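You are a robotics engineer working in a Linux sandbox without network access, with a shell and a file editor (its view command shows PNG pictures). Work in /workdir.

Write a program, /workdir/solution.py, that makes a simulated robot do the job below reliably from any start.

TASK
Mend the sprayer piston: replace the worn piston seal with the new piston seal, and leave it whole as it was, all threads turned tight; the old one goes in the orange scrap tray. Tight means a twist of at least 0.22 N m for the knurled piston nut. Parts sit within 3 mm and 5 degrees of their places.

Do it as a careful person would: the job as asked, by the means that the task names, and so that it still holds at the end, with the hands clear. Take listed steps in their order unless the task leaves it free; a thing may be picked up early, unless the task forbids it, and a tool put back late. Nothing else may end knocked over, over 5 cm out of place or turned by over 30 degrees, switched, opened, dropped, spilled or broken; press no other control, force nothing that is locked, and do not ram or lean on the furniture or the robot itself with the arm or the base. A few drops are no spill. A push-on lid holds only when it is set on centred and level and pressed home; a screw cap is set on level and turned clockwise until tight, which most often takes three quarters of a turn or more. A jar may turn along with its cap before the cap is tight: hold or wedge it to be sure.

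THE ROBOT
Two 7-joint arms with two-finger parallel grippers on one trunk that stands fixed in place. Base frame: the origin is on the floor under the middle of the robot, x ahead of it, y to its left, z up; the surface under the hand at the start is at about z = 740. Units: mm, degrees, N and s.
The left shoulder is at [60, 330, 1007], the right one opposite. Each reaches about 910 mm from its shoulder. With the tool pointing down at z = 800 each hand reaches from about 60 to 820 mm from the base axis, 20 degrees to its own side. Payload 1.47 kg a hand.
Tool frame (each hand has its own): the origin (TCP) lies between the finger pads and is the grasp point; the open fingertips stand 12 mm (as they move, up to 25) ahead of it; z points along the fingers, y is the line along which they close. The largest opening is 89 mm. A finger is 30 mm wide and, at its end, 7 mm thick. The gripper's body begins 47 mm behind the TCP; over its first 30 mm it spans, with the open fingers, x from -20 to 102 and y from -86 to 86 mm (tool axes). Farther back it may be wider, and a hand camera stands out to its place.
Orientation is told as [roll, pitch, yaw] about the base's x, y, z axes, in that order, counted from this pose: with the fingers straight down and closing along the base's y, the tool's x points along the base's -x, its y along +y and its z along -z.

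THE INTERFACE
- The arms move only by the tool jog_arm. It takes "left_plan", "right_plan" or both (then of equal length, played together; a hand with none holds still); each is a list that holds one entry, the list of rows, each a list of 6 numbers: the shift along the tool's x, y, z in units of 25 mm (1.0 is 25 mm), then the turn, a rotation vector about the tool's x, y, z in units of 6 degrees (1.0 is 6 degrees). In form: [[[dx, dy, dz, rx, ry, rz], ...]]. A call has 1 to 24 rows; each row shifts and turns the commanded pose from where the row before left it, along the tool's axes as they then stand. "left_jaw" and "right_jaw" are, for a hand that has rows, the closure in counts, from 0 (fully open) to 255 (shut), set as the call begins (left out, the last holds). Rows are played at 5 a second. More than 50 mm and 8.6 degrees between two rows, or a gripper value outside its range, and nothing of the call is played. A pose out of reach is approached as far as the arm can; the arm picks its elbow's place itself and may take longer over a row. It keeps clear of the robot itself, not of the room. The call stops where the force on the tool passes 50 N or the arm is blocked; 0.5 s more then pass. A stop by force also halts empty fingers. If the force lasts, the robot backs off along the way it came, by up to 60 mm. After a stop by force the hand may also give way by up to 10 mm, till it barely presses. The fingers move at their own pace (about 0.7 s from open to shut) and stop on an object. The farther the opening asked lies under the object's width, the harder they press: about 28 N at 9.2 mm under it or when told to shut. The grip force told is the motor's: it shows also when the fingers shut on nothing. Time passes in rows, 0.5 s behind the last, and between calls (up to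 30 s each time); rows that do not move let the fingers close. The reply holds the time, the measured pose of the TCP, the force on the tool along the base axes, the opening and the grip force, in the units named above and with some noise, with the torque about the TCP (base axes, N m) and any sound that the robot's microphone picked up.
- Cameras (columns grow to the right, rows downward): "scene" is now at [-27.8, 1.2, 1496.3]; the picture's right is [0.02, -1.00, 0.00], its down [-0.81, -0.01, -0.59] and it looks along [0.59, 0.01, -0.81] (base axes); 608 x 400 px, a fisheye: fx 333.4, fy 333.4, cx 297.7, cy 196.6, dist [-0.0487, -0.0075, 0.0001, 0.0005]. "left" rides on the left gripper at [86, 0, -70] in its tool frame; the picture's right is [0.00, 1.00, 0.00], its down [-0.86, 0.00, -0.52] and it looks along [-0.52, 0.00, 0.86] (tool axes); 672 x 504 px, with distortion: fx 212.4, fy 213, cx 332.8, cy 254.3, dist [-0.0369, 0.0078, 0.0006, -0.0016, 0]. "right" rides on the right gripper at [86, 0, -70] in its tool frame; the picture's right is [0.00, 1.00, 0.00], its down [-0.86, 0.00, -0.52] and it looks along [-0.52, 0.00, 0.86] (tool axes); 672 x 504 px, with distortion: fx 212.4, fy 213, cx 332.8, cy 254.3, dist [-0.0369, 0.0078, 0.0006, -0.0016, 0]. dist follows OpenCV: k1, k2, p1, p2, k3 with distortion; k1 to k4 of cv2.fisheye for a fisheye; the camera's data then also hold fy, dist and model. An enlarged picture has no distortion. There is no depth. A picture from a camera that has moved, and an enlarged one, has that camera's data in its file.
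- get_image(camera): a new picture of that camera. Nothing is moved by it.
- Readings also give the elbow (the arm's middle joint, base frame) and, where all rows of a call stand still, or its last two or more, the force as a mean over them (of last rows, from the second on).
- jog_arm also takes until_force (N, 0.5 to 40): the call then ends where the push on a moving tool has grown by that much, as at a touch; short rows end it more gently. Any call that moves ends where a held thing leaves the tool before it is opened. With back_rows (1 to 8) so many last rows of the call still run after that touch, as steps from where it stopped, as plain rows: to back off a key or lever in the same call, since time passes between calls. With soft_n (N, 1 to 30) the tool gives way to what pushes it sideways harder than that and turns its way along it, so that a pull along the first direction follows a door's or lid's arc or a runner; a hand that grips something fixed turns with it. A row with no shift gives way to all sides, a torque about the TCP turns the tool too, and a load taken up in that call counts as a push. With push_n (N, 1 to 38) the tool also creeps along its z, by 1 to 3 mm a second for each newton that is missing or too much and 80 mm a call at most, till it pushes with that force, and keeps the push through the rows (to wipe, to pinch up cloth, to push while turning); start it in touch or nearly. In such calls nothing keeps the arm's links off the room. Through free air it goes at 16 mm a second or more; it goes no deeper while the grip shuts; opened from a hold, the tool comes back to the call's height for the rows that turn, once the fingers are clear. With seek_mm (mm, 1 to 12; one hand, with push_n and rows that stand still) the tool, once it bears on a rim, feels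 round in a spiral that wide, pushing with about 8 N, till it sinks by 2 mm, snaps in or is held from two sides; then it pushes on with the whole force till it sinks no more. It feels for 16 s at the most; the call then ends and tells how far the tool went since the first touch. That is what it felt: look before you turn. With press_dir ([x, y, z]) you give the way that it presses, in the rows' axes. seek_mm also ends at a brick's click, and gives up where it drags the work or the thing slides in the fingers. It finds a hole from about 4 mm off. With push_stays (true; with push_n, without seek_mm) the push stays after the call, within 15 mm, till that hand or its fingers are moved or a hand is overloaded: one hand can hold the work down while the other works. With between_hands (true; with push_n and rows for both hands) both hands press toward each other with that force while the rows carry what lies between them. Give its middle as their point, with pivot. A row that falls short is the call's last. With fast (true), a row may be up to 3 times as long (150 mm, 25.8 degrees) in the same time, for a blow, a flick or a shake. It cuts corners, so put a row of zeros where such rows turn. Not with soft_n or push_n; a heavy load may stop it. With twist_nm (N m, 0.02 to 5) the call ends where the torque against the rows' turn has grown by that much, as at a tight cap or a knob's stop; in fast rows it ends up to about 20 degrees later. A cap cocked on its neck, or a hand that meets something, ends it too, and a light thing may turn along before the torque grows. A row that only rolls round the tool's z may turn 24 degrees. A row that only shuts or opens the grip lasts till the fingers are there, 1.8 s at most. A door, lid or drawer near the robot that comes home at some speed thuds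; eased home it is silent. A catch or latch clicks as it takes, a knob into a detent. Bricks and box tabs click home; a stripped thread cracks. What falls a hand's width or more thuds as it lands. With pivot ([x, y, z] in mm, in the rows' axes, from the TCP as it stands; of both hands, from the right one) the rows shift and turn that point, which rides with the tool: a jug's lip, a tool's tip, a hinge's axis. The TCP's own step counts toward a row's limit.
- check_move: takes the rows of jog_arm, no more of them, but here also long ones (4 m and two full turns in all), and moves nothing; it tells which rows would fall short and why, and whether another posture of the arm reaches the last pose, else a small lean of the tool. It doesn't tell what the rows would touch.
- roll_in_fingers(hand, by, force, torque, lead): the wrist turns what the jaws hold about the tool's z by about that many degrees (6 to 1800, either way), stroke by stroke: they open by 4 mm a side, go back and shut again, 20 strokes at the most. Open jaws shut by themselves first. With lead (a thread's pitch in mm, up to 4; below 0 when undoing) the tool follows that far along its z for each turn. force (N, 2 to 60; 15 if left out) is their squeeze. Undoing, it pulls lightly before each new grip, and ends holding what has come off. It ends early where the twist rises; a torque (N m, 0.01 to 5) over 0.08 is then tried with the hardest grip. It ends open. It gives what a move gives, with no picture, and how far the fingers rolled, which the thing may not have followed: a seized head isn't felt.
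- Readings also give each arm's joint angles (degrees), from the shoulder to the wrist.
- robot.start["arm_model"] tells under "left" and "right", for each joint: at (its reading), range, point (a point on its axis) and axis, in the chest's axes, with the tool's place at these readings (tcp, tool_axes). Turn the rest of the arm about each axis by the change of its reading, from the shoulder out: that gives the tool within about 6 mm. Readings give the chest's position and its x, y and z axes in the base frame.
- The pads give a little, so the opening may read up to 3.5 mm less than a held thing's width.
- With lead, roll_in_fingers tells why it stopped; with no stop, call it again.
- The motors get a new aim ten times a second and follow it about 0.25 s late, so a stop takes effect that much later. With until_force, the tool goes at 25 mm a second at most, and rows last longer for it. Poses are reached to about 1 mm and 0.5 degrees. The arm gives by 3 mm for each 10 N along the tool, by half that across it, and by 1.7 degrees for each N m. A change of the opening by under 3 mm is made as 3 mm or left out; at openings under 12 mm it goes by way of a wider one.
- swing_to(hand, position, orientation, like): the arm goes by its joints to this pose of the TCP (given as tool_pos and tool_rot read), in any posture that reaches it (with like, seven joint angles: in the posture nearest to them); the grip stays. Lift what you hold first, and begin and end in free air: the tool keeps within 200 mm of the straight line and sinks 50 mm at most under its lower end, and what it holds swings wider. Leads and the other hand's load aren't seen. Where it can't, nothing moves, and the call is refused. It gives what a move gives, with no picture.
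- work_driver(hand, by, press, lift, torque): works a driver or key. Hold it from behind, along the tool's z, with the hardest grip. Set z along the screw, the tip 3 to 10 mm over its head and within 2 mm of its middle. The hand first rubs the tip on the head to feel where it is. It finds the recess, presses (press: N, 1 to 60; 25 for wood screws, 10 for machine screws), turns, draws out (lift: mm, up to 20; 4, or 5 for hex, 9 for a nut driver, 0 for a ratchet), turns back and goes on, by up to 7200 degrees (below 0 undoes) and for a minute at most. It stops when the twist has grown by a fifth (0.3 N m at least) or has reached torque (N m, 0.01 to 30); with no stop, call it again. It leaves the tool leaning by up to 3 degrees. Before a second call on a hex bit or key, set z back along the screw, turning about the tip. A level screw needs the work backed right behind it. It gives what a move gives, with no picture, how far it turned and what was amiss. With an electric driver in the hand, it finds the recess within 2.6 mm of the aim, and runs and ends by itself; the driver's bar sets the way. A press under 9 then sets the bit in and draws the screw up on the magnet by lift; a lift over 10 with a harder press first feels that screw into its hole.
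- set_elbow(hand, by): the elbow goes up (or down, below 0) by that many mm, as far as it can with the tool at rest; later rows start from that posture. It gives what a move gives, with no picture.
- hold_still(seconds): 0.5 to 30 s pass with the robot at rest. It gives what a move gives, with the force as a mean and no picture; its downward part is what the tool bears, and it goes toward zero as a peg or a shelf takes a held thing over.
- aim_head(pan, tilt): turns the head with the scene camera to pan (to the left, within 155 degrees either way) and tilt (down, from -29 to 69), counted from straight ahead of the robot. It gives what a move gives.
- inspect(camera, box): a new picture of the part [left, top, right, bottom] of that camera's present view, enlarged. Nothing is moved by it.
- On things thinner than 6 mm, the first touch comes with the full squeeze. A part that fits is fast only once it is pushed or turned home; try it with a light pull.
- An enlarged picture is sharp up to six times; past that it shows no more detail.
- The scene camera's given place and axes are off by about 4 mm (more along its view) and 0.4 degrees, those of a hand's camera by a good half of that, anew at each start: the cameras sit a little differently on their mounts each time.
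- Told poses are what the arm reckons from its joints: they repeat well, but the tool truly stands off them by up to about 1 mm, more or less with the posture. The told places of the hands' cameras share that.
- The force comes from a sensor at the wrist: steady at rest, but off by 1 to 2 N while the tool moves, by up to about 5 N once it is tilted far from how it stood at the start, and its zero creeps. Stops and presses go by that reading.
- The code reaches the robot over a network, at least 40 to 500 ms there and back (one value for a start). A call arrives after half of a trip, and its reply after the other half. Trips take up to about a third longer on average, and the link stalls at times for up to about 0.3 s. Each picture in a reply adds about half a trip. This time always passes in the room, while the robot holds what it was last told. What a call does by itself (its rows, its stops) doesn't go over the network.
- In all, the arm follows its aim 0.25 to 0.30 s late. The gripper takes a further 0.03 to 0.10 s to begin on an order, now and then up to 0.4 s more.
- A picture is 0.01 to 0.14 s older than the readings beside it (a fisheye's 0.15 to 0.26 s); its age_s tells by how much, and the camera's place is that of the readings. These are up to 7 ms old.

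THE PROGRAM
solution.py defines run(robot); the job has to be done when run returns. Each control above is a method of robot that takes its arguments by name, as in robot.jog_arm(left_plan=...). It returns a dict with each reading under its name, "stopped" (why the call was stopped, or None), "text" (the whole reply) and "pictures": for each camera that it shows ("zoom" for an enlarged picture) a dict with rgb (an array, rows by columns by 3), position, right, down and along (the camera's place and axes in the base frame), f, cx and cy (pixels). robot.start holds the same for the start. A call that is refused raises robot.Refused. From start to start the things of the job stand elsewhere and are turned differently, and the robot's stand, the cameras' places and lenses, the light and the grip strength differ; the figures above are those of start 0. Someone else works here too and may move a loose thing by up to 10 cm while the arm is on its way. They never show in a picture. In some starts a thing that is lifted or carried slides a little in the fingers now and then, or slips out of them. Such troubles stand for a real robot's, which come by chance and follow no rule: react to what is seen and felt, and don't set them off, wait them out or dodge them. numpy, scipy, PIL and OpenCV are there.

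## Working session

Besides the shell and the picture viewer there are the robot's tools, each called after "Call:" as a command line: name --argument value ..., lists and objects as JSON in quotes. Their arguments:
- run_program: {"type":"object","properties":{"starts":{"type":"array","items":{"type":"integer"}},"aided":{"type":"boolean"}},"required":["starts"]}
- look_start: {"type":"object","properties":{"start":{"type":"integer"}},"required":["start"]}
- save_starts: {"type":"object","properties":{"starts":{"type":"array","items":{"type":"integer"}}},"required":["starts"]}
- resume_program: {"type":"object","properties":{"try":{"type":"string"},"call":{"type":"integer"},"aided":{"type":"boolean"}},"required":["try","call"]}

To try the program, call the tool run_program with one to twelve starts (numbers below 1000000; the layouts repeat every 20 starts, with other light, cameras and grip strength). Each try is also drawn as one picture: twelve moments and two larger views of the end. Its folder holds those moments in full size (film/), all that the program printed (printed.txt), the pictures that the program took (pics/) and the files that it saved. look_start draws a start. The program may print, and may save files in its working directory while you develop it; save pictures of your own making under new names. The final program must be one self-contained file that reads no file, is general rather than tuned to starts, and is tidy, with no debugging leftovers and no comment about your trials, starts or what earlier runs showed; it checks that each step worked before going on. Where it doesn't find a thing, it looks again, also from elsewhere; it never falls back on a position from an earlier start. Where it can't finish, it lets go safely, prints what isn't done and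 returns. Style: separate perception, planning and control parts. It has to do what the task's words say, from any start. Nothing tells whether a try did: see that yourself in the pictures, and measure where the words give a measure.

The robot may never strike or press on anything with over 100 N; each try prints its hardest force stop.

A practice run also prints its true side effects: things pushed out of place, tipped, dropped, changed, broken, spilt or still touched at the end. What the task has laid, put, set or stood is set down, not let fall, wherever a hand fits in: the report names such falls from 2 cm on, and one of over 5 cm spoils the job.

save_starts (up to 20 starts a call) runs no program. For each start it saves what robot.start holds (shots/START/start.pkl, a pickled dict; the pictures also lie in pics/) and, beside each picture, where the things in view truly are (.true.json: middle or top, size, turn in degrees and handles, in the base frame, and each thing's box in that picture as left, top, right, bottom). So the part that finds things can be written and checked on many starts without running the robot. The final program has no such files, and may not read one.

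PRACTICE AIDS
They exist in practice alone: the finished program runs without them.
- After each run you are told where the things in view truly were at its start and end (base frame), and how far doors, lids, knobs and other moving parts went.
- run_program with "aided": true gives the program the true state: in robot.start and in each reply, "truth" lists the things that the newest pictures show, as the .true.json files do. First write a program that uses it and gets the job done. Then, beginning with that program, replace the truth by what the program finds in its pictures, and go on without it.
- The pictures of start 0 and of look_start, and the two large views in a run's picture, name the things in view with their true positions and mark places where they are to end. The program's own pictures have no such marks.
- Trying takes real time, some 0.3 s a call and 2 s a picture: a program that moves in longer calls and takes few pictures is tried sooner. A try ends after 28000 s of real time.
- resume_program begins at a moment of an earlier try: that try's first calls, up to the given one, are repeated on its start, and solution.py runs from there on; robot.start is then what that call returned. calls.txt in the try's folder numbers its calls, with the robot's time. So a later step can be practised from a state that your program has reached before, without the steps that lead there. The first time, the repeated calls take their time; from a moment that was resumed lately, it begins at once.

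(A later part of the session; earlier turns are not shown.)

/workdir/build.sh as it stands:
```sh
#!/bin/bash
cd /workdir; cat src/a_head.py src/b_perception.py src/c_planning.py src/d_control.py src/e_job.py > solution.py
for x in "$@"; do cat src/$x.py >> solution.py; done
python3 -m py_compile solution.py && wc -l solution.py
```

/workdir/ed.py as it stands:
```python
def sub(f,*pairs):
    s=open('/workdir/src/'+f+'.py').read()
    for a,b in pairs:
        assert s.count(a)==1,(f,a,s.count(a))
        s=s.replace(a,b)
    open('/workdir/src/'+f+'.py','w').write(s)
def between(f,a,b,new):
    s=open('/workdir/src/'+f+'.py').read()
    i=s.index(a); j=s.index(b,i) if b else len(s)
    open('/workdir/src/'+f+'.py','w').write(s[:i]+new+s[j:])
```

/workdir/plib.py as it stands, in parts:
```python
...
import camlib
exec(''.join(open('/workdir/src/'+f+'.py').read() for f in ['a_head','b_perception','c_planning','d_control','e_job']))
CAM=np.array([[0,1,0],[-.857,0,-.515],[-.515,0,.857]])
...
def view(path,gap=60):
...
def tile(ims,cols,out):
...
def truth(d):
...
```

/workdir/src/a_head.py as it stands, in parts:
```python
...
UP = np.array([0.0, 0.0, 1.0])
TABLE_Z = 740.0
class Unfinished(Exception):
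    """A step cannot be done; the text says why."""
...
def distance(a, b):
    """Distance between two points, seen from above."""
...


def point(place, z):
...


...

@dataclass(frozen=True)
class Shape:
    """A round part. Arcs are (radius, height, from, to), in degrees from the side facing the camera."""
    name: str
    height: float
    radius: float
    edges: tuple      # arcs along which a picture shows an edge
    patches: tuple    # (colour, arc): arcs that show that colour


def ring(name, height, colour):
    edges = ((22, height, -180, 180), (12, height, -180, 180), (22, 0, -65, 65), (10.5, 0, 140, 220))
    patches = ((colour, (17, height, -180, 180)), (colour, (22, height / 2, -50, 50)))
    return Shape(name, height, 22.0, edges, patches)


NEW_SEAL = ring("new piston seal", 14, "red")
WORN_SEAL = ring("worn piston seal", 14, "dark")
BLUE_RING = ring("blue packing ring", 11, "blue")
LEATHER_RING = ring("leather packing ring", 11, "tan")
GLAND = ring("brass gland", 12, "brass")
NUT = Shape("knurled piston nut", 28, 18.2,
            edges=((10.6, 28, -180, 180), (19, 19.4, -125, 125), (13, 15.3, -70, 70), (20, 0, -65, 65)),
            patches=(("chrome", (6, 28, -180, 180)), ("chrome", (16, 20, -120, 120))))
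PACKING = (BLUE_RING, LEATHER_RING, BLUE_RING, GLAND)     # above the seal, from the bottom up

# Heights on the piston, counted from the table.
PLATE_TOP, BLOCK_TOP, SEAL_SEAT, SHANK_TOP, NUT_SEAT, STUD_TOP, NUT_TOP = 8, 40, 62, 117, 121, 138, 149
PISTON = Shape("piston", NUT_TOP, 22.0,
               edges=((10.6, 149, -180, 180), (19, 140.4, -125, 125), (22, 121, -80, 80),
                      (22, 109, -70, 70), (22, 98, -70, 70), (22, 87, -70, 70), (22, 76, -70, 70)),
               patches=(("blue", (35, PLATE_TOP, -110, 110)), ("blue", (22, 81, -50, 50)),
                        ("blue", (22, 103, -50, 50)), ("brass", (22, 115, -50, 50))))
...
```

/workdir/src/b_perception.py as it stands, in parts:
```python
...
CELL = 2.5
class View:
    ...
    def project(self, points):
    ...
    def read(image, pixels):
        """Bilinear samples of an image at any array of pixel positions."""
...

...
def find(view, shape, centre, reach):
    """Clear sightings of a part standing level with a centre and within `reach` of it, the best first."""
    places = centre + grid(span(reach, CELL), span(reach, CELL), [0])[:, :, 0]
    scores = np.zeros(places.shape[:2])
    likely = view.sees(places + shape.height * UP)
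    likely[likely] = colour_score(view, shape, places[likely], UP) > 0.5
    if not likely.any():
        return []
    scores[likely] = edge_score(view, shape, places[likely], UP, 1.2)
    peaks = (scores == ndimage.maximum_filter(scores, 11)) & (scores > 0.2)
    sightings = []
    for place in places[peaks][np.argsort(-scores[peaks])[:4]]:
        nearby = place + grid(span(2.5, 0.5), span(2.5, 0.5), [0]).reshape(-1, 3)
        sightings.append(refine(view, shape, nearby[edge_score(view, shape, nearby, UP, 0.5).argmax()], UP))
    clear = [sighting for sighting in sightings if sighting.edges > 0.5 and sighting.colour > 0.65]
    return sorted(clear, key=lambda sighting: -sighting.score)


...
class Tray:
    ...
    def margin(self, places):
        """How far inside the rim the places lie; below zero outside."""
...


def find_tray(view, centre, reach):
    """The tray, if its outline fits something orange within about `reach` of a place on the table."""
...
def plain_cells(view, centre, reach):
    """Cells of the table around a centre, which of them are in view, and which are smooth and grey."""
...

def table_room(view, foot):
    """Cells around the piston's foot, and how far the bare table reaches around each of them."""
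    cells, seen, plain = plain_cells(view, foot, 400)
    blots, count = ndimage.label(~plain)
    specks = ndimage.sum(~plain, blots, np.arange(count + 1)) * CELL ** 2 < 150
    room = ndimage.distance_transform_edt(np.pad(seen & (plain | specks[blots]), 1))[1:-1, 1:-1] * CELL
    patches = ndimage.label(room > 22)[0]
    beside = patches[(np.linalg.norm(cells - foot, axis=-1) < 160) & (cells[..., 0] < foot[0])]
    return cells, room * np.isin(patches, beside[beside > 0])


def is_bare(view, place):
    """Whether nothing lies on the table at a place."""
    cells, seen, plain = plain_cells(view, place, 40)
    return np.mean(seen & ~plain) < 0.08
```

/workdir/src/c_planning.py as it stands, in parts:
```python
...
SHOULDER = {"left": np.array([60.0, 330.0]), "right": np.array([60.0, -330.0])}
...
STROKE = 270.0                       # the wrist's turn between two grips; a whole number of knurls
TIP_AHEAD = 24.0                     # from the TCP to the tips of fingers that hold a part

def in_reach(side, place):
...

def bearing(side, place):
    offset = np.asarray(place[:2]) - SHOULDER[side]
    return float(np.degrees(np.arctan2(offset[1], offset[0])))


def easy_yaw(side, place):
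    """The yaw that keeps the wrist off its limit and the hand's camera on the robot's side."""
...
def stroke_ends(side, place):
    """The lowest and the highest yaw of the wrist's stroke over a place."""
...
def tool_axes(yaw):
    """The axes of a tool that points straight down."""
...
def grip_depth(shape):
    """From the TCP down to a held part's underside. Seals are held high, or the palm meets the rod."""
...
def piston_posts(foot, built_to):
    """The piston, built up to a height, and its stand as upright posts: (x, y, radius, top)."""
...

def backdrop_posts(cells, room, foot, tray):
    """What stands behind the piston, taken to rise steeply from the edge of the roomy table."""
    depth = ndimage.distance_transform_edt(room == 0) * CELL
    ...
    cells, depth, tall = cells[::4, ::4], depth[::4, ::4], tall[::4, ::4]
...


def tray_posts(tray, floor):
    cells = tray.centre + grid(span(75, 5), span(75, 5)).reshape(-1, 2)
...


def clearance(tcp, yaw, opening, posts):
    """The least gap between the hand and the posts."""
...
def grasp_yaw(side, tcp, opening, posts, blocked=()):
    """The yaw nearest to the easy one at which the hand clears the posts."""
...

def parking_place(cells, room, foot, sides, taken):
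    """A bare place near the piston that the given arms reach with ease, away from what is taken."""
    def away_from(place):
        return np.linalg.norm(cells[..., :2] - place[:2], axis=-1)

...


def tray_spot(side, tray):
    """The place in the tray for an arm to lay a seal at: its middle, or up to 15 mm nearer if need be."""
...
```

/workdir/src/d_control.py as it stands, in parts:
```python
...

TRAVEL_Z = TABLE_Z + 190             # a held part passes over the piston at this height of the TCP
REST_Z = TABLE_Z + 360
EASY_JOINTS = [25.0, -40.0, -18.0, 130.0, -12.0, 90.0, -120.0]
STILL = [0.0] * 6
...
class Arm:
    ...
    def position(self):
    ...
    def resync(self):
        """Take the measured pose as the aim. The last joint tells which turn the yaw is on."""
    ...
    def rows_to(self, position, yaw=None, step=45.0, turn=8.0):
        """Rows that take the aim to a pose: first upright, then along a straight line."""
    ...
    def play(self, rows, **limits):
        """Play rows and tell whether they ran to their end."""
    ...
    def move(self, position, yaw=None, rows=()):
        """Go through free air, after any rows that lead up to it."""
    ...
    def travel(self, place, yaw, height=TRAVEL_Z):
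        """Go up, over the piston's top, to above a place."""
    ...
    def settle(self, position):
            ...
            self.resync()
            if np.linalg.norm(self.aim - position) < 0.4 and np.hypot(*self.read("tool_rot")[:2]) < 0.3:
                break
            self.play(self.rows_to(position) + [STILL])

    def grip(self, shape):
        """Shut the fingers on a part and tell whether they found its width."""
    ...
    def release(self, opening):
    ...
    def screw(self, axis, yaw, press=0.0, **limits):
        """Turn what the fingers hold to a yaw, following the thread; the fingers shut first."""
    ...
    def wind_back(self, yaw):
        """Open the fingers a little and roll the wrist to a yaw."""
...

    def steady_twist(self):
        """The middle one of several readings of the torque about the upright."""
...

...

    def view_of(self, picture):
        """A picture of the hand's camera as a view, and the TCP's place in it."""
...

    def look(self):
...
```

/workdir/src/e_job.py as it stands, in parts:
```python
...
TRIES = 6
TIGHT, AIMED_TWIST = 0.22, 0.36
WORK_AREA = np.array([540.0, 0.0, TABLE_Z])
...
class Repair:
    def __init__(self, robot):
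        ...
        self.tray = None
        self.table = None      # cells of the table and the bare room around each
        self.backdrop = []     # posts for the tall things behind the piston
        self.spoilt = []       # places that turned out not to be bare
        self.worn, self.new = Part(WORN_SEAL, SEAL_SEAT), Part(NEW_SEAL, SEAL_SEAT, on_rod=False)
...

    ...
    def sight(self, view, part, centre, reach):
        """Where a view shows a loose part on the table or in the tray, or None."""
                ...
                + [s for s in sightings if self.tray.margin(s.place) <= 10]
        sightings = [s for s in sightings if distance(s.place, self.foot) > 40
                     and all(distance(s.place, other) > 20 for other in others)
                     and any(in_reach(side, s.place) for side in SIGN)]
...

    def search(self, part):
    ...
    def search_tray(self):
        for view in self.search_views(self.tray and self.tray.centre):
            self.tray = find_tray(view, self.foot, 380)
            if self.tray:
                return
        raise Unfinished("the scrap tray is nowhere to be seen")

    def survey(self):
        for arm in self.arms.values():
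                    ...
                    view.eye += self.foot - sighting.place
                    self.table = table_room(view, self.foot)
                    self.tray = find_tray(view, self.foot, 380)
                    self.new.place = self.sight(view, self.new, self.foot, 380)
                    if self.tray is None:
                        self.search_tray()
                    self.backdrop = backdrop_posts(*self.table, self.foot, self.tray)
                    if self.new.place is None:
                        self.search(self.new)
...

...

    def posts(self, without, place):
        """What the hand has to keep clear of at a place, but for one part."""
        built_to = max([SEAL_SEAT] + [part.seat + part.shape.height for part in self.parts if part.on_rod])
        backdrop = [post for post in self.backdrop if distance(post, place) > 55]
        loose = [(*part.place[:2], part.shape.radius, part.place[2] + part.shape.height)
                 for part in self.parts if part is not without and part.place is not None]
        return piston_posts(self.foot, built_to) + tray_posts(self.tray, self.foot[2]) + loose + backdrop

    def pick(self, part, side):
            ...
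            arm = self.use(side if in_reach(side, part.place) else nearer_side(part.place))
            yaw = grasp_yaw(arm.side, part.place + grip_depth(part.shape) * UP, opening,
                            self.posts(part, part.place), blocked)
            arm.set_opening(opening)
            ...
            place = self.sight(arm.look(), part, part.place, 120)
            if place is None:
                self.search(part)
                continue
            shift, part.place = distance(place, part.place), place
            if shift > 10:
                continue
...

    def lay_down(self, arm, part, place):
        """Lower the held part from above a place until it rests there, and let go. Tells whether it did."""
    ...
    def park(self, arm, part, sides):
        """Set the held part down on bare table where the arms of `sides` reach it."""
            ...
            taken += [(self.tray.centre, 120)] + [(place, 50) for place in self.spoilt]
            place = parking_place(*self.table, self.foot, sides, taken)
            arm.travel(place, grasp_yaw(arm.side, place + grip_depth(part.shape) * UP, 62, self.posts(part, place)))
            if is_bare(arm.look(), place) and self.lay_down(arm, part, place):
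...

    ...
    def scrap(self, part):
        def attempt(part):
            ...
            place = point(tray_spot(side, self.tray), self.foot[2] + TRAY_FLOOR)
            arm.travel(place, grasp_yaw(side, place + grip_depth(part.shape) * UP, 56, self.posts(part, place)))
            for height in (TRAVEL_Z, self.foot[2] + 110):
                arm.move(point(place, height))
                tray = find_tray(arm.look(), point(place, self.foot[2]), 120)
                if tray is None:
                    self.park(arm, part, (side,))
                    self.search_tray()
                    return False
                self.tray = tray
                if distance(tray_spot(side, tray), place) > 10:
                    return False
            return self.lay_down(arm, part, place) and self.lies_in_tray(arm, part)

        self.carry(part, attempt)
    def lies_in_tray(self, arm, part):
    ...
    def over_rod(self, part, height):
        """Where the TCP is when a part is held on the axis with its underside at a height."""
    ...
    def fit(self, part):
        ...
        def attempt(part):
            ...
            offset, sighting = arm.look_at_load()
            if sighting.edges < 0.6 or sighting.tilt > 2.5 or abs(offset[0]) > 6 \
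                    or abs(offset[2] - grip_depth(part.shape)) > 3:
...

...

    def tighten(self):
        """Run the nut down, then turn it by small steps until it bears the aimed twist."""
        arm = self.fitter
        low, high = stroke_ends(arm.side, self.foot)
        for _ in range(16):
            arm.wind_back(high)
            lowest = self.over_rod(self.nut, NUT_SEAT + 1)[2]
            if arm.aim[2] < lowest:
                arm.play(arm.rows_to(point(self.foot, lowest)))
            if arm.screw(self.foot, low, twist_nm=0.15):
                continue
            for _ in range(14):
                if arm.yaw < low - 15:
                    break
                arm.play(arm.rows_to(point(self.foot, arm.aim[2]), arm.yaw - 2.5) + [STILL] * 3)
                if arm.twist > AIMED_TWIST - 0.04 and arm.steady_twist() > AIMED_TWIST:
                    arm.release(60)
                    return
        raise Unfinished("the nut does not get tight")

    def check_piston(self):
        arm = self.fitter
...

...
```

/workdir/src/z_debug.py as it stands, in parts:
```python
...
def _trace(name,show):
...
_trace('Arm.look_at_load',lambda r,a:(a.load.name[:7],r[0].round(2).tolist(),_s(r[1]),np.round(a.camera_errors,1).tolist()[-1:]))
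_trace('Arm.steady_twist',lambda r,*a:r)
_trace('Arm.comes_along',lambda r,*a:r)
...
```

```bash
cd /workdir && for s in 52 55; do echo == $s; cut -c1-330 runs/012_start$s/exp.txt | grep -v -E '^(left_|right_|chest|head|time)' | sed -n '1,3p;14,60p'; done
```

```text
== 52
start -90.0
loosen yaw 59.3 w 36.9 N 28.4 T [-0.1, -0.05, -0.04, -0.04] mean -0.06 nut -88.0
loosen yaw 61.7 w 36.9 N 28.0 T [-0.11, -0.08, -0.09, -0.07] mean -0.09 nut -85.0
tighten yaw 64.2 w 36.9 N 28.0 T [0.05, -0.02, -0.02, -0.04] mean -0.01 nut -82.0
tighten yaw 61.8 w 36.9 N 27.5 T [0.0, -0.02, -0.05, -0.05] mean -0.03 nut -84.0
tighten yaw 59.1 w 36.9 N 27.7 T [0.0, 0.0, -0.05, -0.06] mean -0.03 nut -86.0
tighten yaw 56.8 w 36.9 N 27.9 T [0.14, -0.02, -0.05, -0.08] mean -0.00 nut -86.0
tighten yaw 54.4 w 36.5 N 28.2 T [0.07, -0.06, -0.08, -0.09] mean -0.04 nut -86.0
tighten yaw 51.7 w 35.9 N 27.6 T [0.04, -0.08, -0.09, -0.09] mean -0.06 nut -86.0
tighten yaw 49.4 w 35.5 N 27.8 T [0.1, 0.0, -0.02, 0.03] mean 0.03 nut -86.0
tighten yaw 46.9 w 35.5 N 27.9 T [0.08, 0.03, 0.0, 0.04] mean 0.04 nut -88.0
tighten yaw 44.5 w 35.5 N 27.9 T [0.18, 0.06, 0.1, 0.06] mean 0.10 nut -90.0
tighten yaw 42.2 w 35.5 N 28.3 T [0.18, 0.08, 0.05, 0.13] mean 0.11 nut -92.0
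tighten yaw 39.6 w 35.9 N 28.3 T [0.23, 0.11, 0.22, 0.18] mean 0.18 nut -94.0
tighten yaw 37.2 w 35.9 N 28.2 T [0.26, 0.24, 0.32, 0.18] mean 0.25 nut -96.0
tighten yaw 34.5 w 36.5 N 28.0 T [0.32, 0.11, 0.19, 0.18] mean 0.20 nut -97.0
tighten yaw 32.1 w 36.5 N 27.9 T [0.42, 0.31, 0.07, 0.12] mean 0.23 nut -98.0
tighten yaw 29.8 w 36.5 N 28.2 T [0.38, 0.21, 0.04, 0.26] mean 0.22 nut -98.0
tighten yaw 27.1 w 36.9 N 27.7 T [0.26, 0.16, 0.15, 0.13] mean 0.18 nut -99.0
tighten yaw 24.7 w 36.9 N 28.3 T [0.19, 0.22, 0.2, 0.0] mean 0.15 nut -99.0
tighten yaw 21.9 w 36.9 N 28.1 T [0.27, 0.2, 0.07, 0.01] mean 0.14 nut -99.0
released -99.0
regrip -99.0
loosen yaw 24.1 w 36.9 N 28.5 T [-0.11, -0.18, -0.01, 0.07] mean -0.06 nut -99.0
loosen yaw 26.8 w 36.9 N 27.9 T [-0.13, -0.04, 0.08, -0.1] mean -0.05 nut -99.0
loosen yaw 29.4 w 36.5 N 28.1 T [-0.01, -0.06, -0.07, 0.14] mean 0.00 nut -99.0
loosen yaw 32.2 w 36.5 N 27.7 T [0.08, 0.19, -0.04, 0.18] mean 0.10 nut -99.0
loosen yaw 34.5 w 35.9 N 27.8 T [0.05, -0.01, 0.02, 0.07] mean 0.03 nut -99.0
loosen yaw 36.6 w 35.5 N 27.9 T [-0.16, -0.09, -0.12, -0.06] mean -0.11 nut -98.0
loosen yaw 38.9 w 35.9 N 28.0 T [-0.38, -0.25, -0.2, -0.21] mean -0.26 nut -97.0
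loosen yaw 41.3 w 35.9 N 27.7 T [-0.31, -0.21, -0.16, -0.14] mean -0.21 nut -95.0
loose 55.0
fingers rolled: 153.0
strokes: 3
stopped: the twist at the wrist rose to the torque asked for
rolled -98.0
fingers rolled: 100.0
strokes: 2
rolled -99.0
== 55
start -90.0
loosen yaw 65.6 w 36.7 N 28.0 T [-0.14, -0.05, 0.06, 0.04] mean -0.02 nut -89.0
loosen yaw 68.3 w 36.7 N 28.4 T [-0.03, 0.02, 0.05, 0.07] mean 0.03 nut -86.0
tighten yaw 70.8 w 36.7 N 28.5 T [0.09, 0.09, 0.09, 0.09] mean 0.09 nut -86.0
tighten yaw 68.3 w 36.7 N 28.0 T [0.19, 0.11, 0.1, 0.1] mean 0.12 nut -88.0
tighten yaw 65.9 w 36.7 N 27.8 T [0.16, 0.09, 0.08, 0.1] mean 0.11 nut -91.0
tighten yaw 63.2 w 36.7 N 27.8 T [0.24, 0.15, 0.11, 0.09] mean 0.15 nut -92.0
tighten yaw 60.8 w 36.7 N 27.7 T [0.14, 0.11, 0.07, 0.09] mean 0.10 nut -92.0
tighten yaw 58.2 w 36.7 N 28.2 T [0.2, 0.08, 0.09, 0.07] mean 0.11 nut -93.0
tighten yaw 55.6 w 36.7 N 28.1 T [0.22, 0.04, 0.01, -0.02] mean 0.06 nut -93.0
tighten yaw 53.0 w 36.7 N 28.3 T [0.1, 0.02, 0.0, -0.04] mean 0.02 nut -93.0
tighten yaw 50.4 w 36.7 N 27.8 T [0.06, 0.07, -0.02, -0.07] mean 0.01 nut -93.0
tighten yaw 48.1 w 36.4 N 28.0 T [0.05, 0.02, -0.03, -0.06] mean -0.00 nut -93.0
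tighten yaw 45.3 w 36.1 N 27.9 T [-0.01, -0.11, -0.07, -0.11] mean -0.07 nut -93.0
tighten yaw 43.0 w 36.1 N 27.1 T [-0.1, -0.1, 0.0, -0.04] mean -0.06 nut -93.0
tighten yaw 40.9 w 35.6 N 27.7 T [0.16, 0.2, 0.22, 0.18] mean 0.19 nut -94.0
tighten yaw 38.3 w 36.1 N 27.8 T [0.28, 0.4, 0.16, 0.09] mean 0.23 nut -95.0
tighten yaw 36.0 w 36.1 N 27.4 T [0.39, 0.36, 0.17, 0.25] mean 0.29 nut -96.0
tighten yaw 33.5 w 36.4 N 27.9 T [0.49, 0.4, 0.17, 0.19] mean 0.31 nut -97.0
tighten yaw 31.2 w 36.4 N 27.5 T [0.44, 0.24, 0.13, 0.14] mean 0.24 nut -98.0
tighten yaw 28.3 w 36.7 N 27.6 T [0.33, 0.13, 0.2, 0.24] mean 0.23 nut -98.0
released -98.0
regrip -98.0
loosen yaw 30.5 w 36.4 N 28.2 T [-0.05, 0.08, 0.08, 0.03] mean 0.04 nut -98.0
loosen yaw 33.1 w 36.1 N 27.8 T [-0.06, -0.03, 0.25, 0.3] mean 0.11 nut -98.0
loosen yaw 35.7 w 36.1 N 27.5 T [0.17, 0.19, -0.11, -0.06] mean 0.05 nut -98.0
loosen yaw 37.8 w 35.6 N 28.1 T [-0.27, -0.15, -0.08, -0.07] mean -0.14 nut -98.0
loosen yaw 40.2 w 36.1 N 28.2 T [-0.32, -0.25, -0.14, -0.17] mean -0.22 nut -97.0
loosen yaw 42.8 w 36.1 N 27.3 T [-0.33, -0.17, -0.18, -0.12] mean -0.20 nut -96.0
loosen yaw 45.2 w 36.1 N 27.4 T [-0.2, -0.16, -0.14, -0.14] mean -0.16 nut -93.0
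loosen yaw 47.9 w 36.1 N 28.2 T [-0.22, -0.13, -0.12, -0.1] mean -0.14 nut -90.0
loose 60.0
fingers rolled: 154.0
strokes: 3
stopped: the twist at the wrist rose to the torque asked for
rolled -98.0
fingers rolled: 100.0
strokes: 2
rolled -99.0
```

```bash
cd /workdir && python3 - <<'E'
from ed import *
between('b_perception','def table_room','def is_bare','''@dataclass
class Table:
    """Cells around the piston's foot, the bare room around each, and the height of what stands behind."""
    cells: np.ndarray
    room: np.ndarray
    backdrop: np.ndarray

    def is_open(self, place):
        """Whether a place is on the mapped table and in front of the backdrop."""
        index = np.round((place[:2] - self.cells[0, 0, :2]) / CELL).astype(int)
        return bool(np.all((index >= 0) & (index < self.room.shape)) and self.backdrop[tuple(index)] == 0)


def map_table(view, foot, tray):
    """Map the bare table. Anything broad behind the piston is taken to rise steeply from its edge."""
    cells, seen, plain = plain_cells(view, foot, 400)
    blots, count = ndimage.label(~plain)
    specks = ndimage.sum(~plain, blots, np.arange(count + 1)) * CELL ** 2 < 150
    room = ndimage.distance_transform_edt(np.pad(seen & (plain | specks[blots]), 1))[1:-1, 1:-1] * CELL
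    patches = ndimage.label(room > 22)[0]
    beside = patches[(np.linalg.norm(cells - foot, axis=-1) < 160) & (cells[..., 0] < foot[0])]
    room *= np.isin(patches, beside[beside > 0])
    depth = ndimage.distance_transform_edt((room == 0) & (tray.margin(cells) < -22)) * CELL
    core = (depth > 85) & (cells[..., 0] > foot[0] + 75)
    broad = ndimage.distance_transform_edt(~core) * CELL < 40
    return Table(cells, room, 1.8 * depth * broad)


''')
sub('b_perception',('sighting.edges > 0.5 and sighting.colour > 0.65','sighting.edges > 0.45 and sighting.colour > 0.6'))
between('c_planning','def backdrop_posts','def tray_posts','''def backdrop_posts(table):
    cells, heights = table.cells[::4, ::4], table.backdrop[::4, ::4]
    near = (heights > 0) & (heights < 300)
    return [(x, y, 5.0, z + height) for (x, y, z), height in zip(cells[near], heights[near])]


''')
sub('c_planning',('''def parking_place(cells, room, foot, sides, taken):
    """A bare place near the piston that the given arms reach with ease, away from what is taken."""
''','''def parking_place(table, foot, sides, taken):
    """A bare place near the piston that the given arms reach with ease, away from what is taken."""
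    cells, room = table.cells, table.room

'''))
sub('d_control',('''            if np.linalg.norm(self.aim - position) < 0.4 and np.hypot(*self.read("tool_rot")[:2]) < 0.3:
                break''','''            upright = np.hypot(*self.read("tool_rot")[:2]) < 0.35
            if upright and distance(self.aim, position) < 0.5 and abs(self.aim[2] - position[2]) < 1.2:
                break'''))
between('d_control','    def steady_twist','    def view_of','''    def wring(self):
        """Turn a seated nut on by small steps until the pads have ridden over two of its flats.

        Returns the twist that was reached at three of the steps at least."""
        zero, twists = self.twist, []
        self.grip(NUT)
        for _ in range(26):
            self.play(self.rows_to(self.aim, self.yaw - 2.5) + [STILL] * 3)
            twists.append(self.twist - zero)
        return sorted(twists)[-3]

    def swing_home(self):
        """Swing to the resting place, in the posture that the job is done in. Tells whether it could."""
        place = resting_place(self.side)
        try:
            self.reading = self.robot.swing_to(hand=self.side, position=place.tolist(), like=EASY_JOINTS,
                                               orientation=[0, 0, easy_yaw(self.side, place)])
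        except self.robot.Refused:
            return False
        self.resync()
        return True

    def rest(self):
        """Go out of the head camera's sight of the work."""
        place = resting_place(self.side)
        self.travel(place, easy_yaw(self.side, place), REST_Z)
        self.swing_home()

    def unwind(self):
        """Go to rest from whichever posture the arm stands in."""
        if self.aim[2] < REST_Z - 40:
            self.move(point(self.aim, REST_Z - 40))
        if not self.swing_home():
            self.rest()

''')
sub('d_control',('''TRAVEL_Z = TABLE_Z + 190             # a held part passes over the piston at this height of the TCP
REST_Z = TABLE_Z + 360
''',''))
sub('c_planning',('''TIP_AHEAD = 24.0 ''','''TRAVEL_Z = TABLE_Z + 190             # a held part passes over the piston at this height of the TCP
REST_Z = TABLE_Z + 360
TIP_AHEAD = 24.0 '''),
('''def bearing(side''','''def resting_place(side):
    return point(SHOULDER[side] + [250, 0], REST_Z)


def bearing(side'''))
sub('e_job',
('''TIGHT, AIMED_TWIST = 0.22, 0.36''','''TIGHT = 0.22                   # N m'''),
('''        self.table = None      # cells of the table and the bare room around each
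        self.backdrop = []     # posts for the tall things behind the piston
''','''        self.table = None
'''),
('''        sightings = [s for s in sightings if distance(s.place, self.foot) > 40
''','''        sightings = [s for s in sightings if distance(s.place, self.foot) > 40 and self.table.is_open(s.place)
'''),
('''                    self.table = table_room(view, self.foot)
                    self.tray = find_tray(view, self.foot, 380)
                    self.new.place = self.sight(view, self.new, self.foot, 380)
                    if self.tray is None:
                        self.search_tray()
                    self.backdrop = backdrop_posts(*self.table, self.foot, self.tray)
''','''                    self.tray = find_tray(view, self.foot, 380)
                    if self.tray is None:
                        self.search_tray()
                    self.table = map_table(view, self.foot, self.tray)
                    self.new.place = self.sight(view, self.new, self.foot, 380)
'''),
('''    def posts(self, without, place):
        """What the hand has to keep clear of at a place, but for one part."""''','''    def posts(self, without):
        """What the hand has to keep clear of, but for one part."""'''),
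('''        backdrop = [post for post in self.backdrop if distance(post, place) > 55]
''',''),
('''tray_posts(self.tray, self.foot[2]) + loose + backdrop''','''tray_posts(self.tray, self.foot[2]) + loose \\
            + backdrop_posts(self.table)'''),
('''grasp_yaw(arm.side, part.place + grip_depth(part.shape) * UP, opening,
                            self.posts(part, part.place), blocked)''','''grasp_yaw(arm.side, part.place + grip_depth(part.shape) * UP, opening, self.posts(part), blocked)'''),
('''            if place is None:
                self.search(part)
                continue
            shift''','''            if place is None:
                blocked.append(yaw)
                self.search(part)
                continue
            shift'''),
('parking_place(*self.table, self.foot','parking_place(self.table, self.foot'),
('62, self.posts(part, place)))','62, self.posts(part)))'),
('''56, self.posts(part, place)))
            for height in (TRAVEL_Z, self.foot[2] + 110):
                arm.move(point(place, height))
                tray = find_tray(arm.look(), point(place, self.foot[2]), 120)
                if tray is None:
                    self.park(arm, part, (side,))
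                    self.search_tray()
                    return False
                self.tray = tray
                if distance(tray_spot(side, tray), place) > 10:
                    return False
            return self.lay_down(arm, part, place) and self.lies_in_tray(arm, part)
''','''56, self.posts(part)))
            tray = find_tray(arm.look(), point(place, self.foot[2]), 120)
            if tray is None:
                self.park(arm, part, (side,))
                self.search_tray()
                return False
            self.tray = tray
            return distance(tray_spot(side, tray), place) < 10 \\
                and self.lay_down(arm, part, place) and self.lies_in_tray(arm, part)
'''),
('abs(offset[0]) > 6','abs(offset[0]) > 9'))
between('e_job','    def tighten','    def check_piston','''    def tighten(self):
        """Run the nut down until the twist rises, then wring it until it has borne more than enough."""
        arm = self.fitter
        low, high = stroke_ends(arm.side, self.foot)
        lowest, seated = self.over_rod(self.nut, NUT_SEAT + 1)[2], False
        for _ in range(20):
            arm.wind_back(high)
            arm.play(arm.rows_to(point(self.foot, max(arm.aim[2], lowest))))
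            if not seated:
                seated = not arm.screw(self.foot, low, twist_nm=0.15)
                continue
            twist = arm.wring()
            if twist > 1.2 * TIGHT:
                arm.release(60)
                print(f"The nut has borne a twist of {twist:.2f} N m.")
                return
            seated = False
        raise Unfinished("the nut does not get tight")

''')
sub('z_debug',("_trace('Arm.steady_twist'","_trace('Arm.wring'"))
E
cat > t6.py <<'E'
from plib import *
ims=[]
for d in sorted(glob.glob('runs/009_*')+glob.glob('runs/010_*')):
    T=truth(d); v=view(d+'/pics/006_zoom'); t0=time.time()
    S=point(T['knurled piston nut'],740); s=find(v,PISTON,WORK_AREA,380)[0]; v.eye+=S-s.place
    tr=find_tray(v,S,380); tb=map_table(v,S,tr); cells,room=tb.cells,tb.room; N=point(T['new piston seal'],740)
    im=(np.clip(v.read(v.rgb,v.project(cells))*120,0,255)).astype(np.uint8); im[room>=40,1]=200; im[tb.backdrop>0,0]=220
    taken=[(N,85),(tr.centre,120)]; P=[]
    try:
        for k in range(6):
            p=parking_place(tb,S,('left',) if k<5 else ('right','left'),taken); taken.append((p,85)); P.append(p)
    except Unfinished as e: print(e)
    pix=lambda p:tuple(int(x) for x in ((p[:2]-cells[0,0,:2])/CELL)[::-1])
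    for k,p in enumerate(P): cv2.circle(im,pix(p),9,(255,255,0) if k<5 else (255,0,255),-1)
    posts=piston_posts(S,62)+backdrop_posts(tb)+tray_posts(tr,740)+[(*p[:2],22,768) for p in P[:5]]
    side='left' if in_reach('left',N) else 'right'; tcp=N+31.6*UP; yaw=grasp_yaw(side,tcp,62,posts); R=tool_axes(yaw)
    cv2.line(im,pix(N-R[:,1]*73),pix(N+R[:,1]*73),(0,0,0),2); cv2.line(im,pix(N),pix(N+R[:,0]*105),(255,255,255),2)
    ts='left' if in_reach('left',tray_spot('left',tr)) else 'right'; tp=point(tray_spot(ts,tr),775.6); ty=grasp_yaw(ts,tp,56,posts); R=tool_axes(ty)
    cv2.line(im,pix(tp-R[:,1]*70),pix(tp+R[:,1]*70),(0,0,0),2); cv2.line(im,pix(tp),pix(tp+R[:,0]*105),(255,255,255),2)
    print(d[-2:],side,'yaw %.0f clr %.0f'%(yaw,clearance(tcp,yaw,62,posts)),ts,'yaw %.0f clr %.0f'%(ty,clearance(tp,ty,56,posts)),tb.is_open(N),tb.is_open(tp),len(find(v,PISTON,WORK_AREA,380)),'%.1f'%(time.time()-t0))
    ims.append(im[::-1,::-1][10:-50,20:-20])
tile(ims,5,'v/a.png')
E
python3 t6.py
```

```text
20 left yaw 22 clr 17 left yaw 55 clr 9 True True 1 2.2
21 left yaw 46 clr 16 right yaw -91 clr 9 True True 1 2.5
22 left yaw 29 clr 28 left yaw 1 clr 9 True True 1 2.5
23 left yaw 31 clr 24 left yaw 59 clr 7 True True 1 2.4
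24 left yaw 40 clr 15 left yaw -14 clr 1 True True 1 2.3
25 left yaw 22 clr 32 left yaw 92 clr 9 True True 1 3.0
26 left yaw 31 clr 85 left yaw 108 clr 8 True True 1 1.9
27 left yaw 27 clr 23 left yaw 92 clr 6 True True 1 2.3
28 left yaw 25 clr 26 left yaw 3 clr 8 True True 1 2.5
29 left yaw 29 clr 40 left yaw 56 clr 8 True True 1 2.4
30 left yaw 23 clr 27 left yaw 1 clr 9 True True 1 2.6
31 left yaw 35 clr 20 right yaw -33 clr 8 True True 1 2.4
32 left yaw 0 clr 15 right yaw -123 clr 7 True True 1 1.8
33 left yaw 33 clr 19 left yaw 4 clr 5 True True 1 2.0
34 left yaw 44 clr 16 right yaw -28 clr 7 True True 1 1.7
35 left yaw 51 clr 17 left yaw 36 clr 9 True True 1 1.9
36 left yaw 22 clr 35 right yaw -31 clr 7 True True 1 2.9
37 left yaw 39 clr 30 left yaw 47 clr 4 True True 1 1.9
38 right yaw -56 clr 41 right yaw -50 clr 1 True True 1 2.0
39 left yaw 15 clr 37 left yaw -14 clr 5 True True 2 1.9
```

View /workdir/v/a.png

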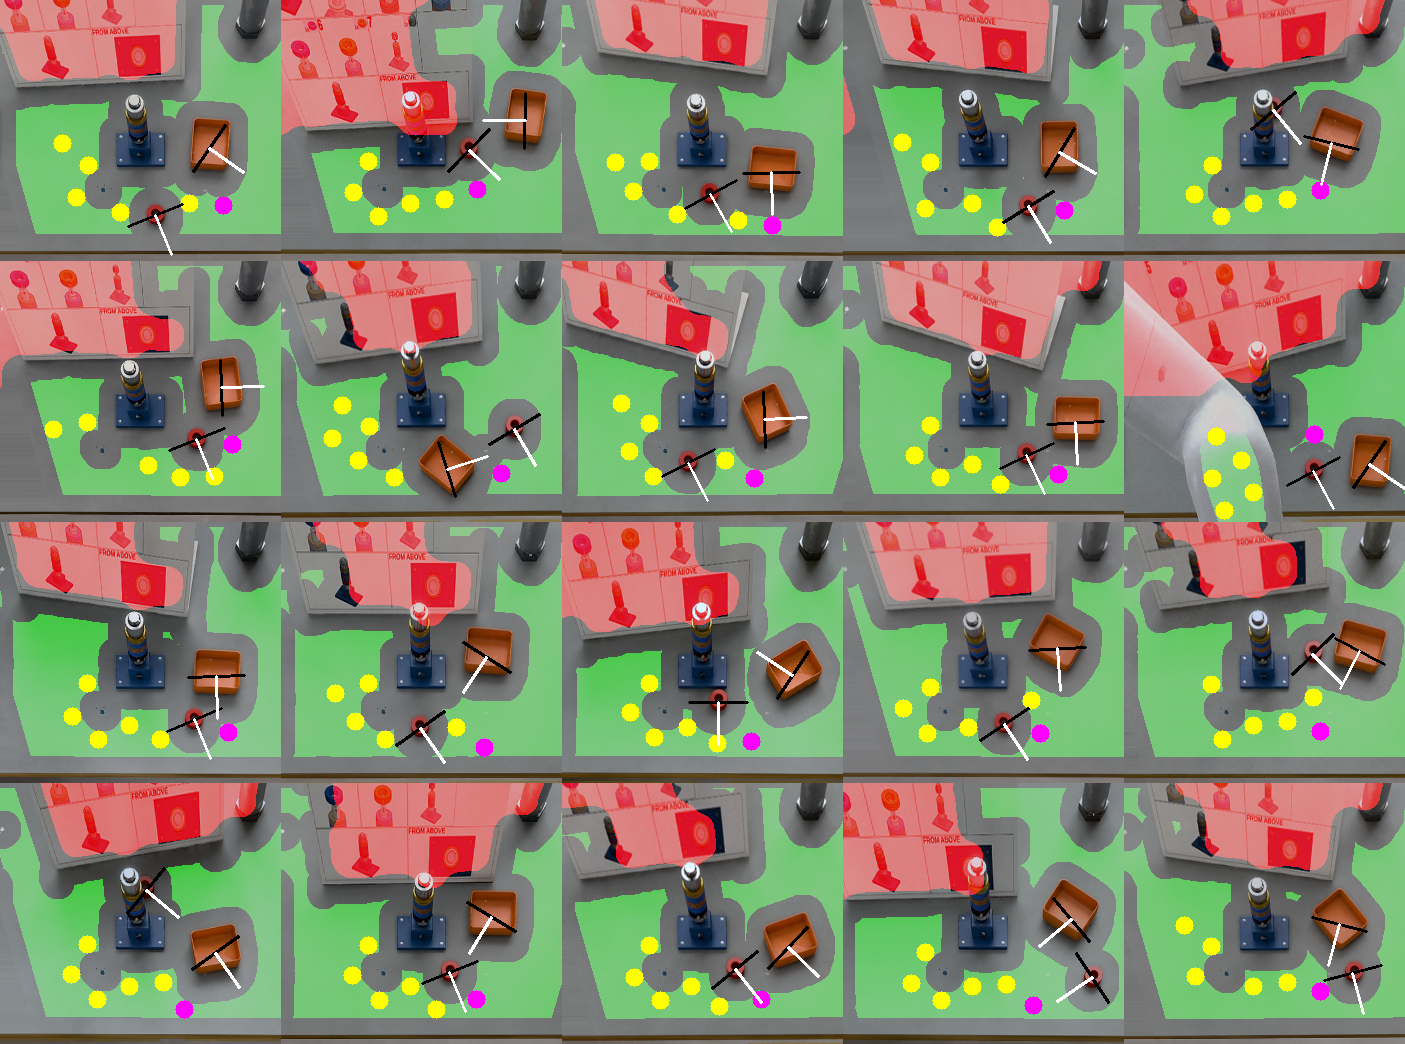

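```bash
cd /workdir && ./build.sh z_debug
```

```text
1198 solution.py
```

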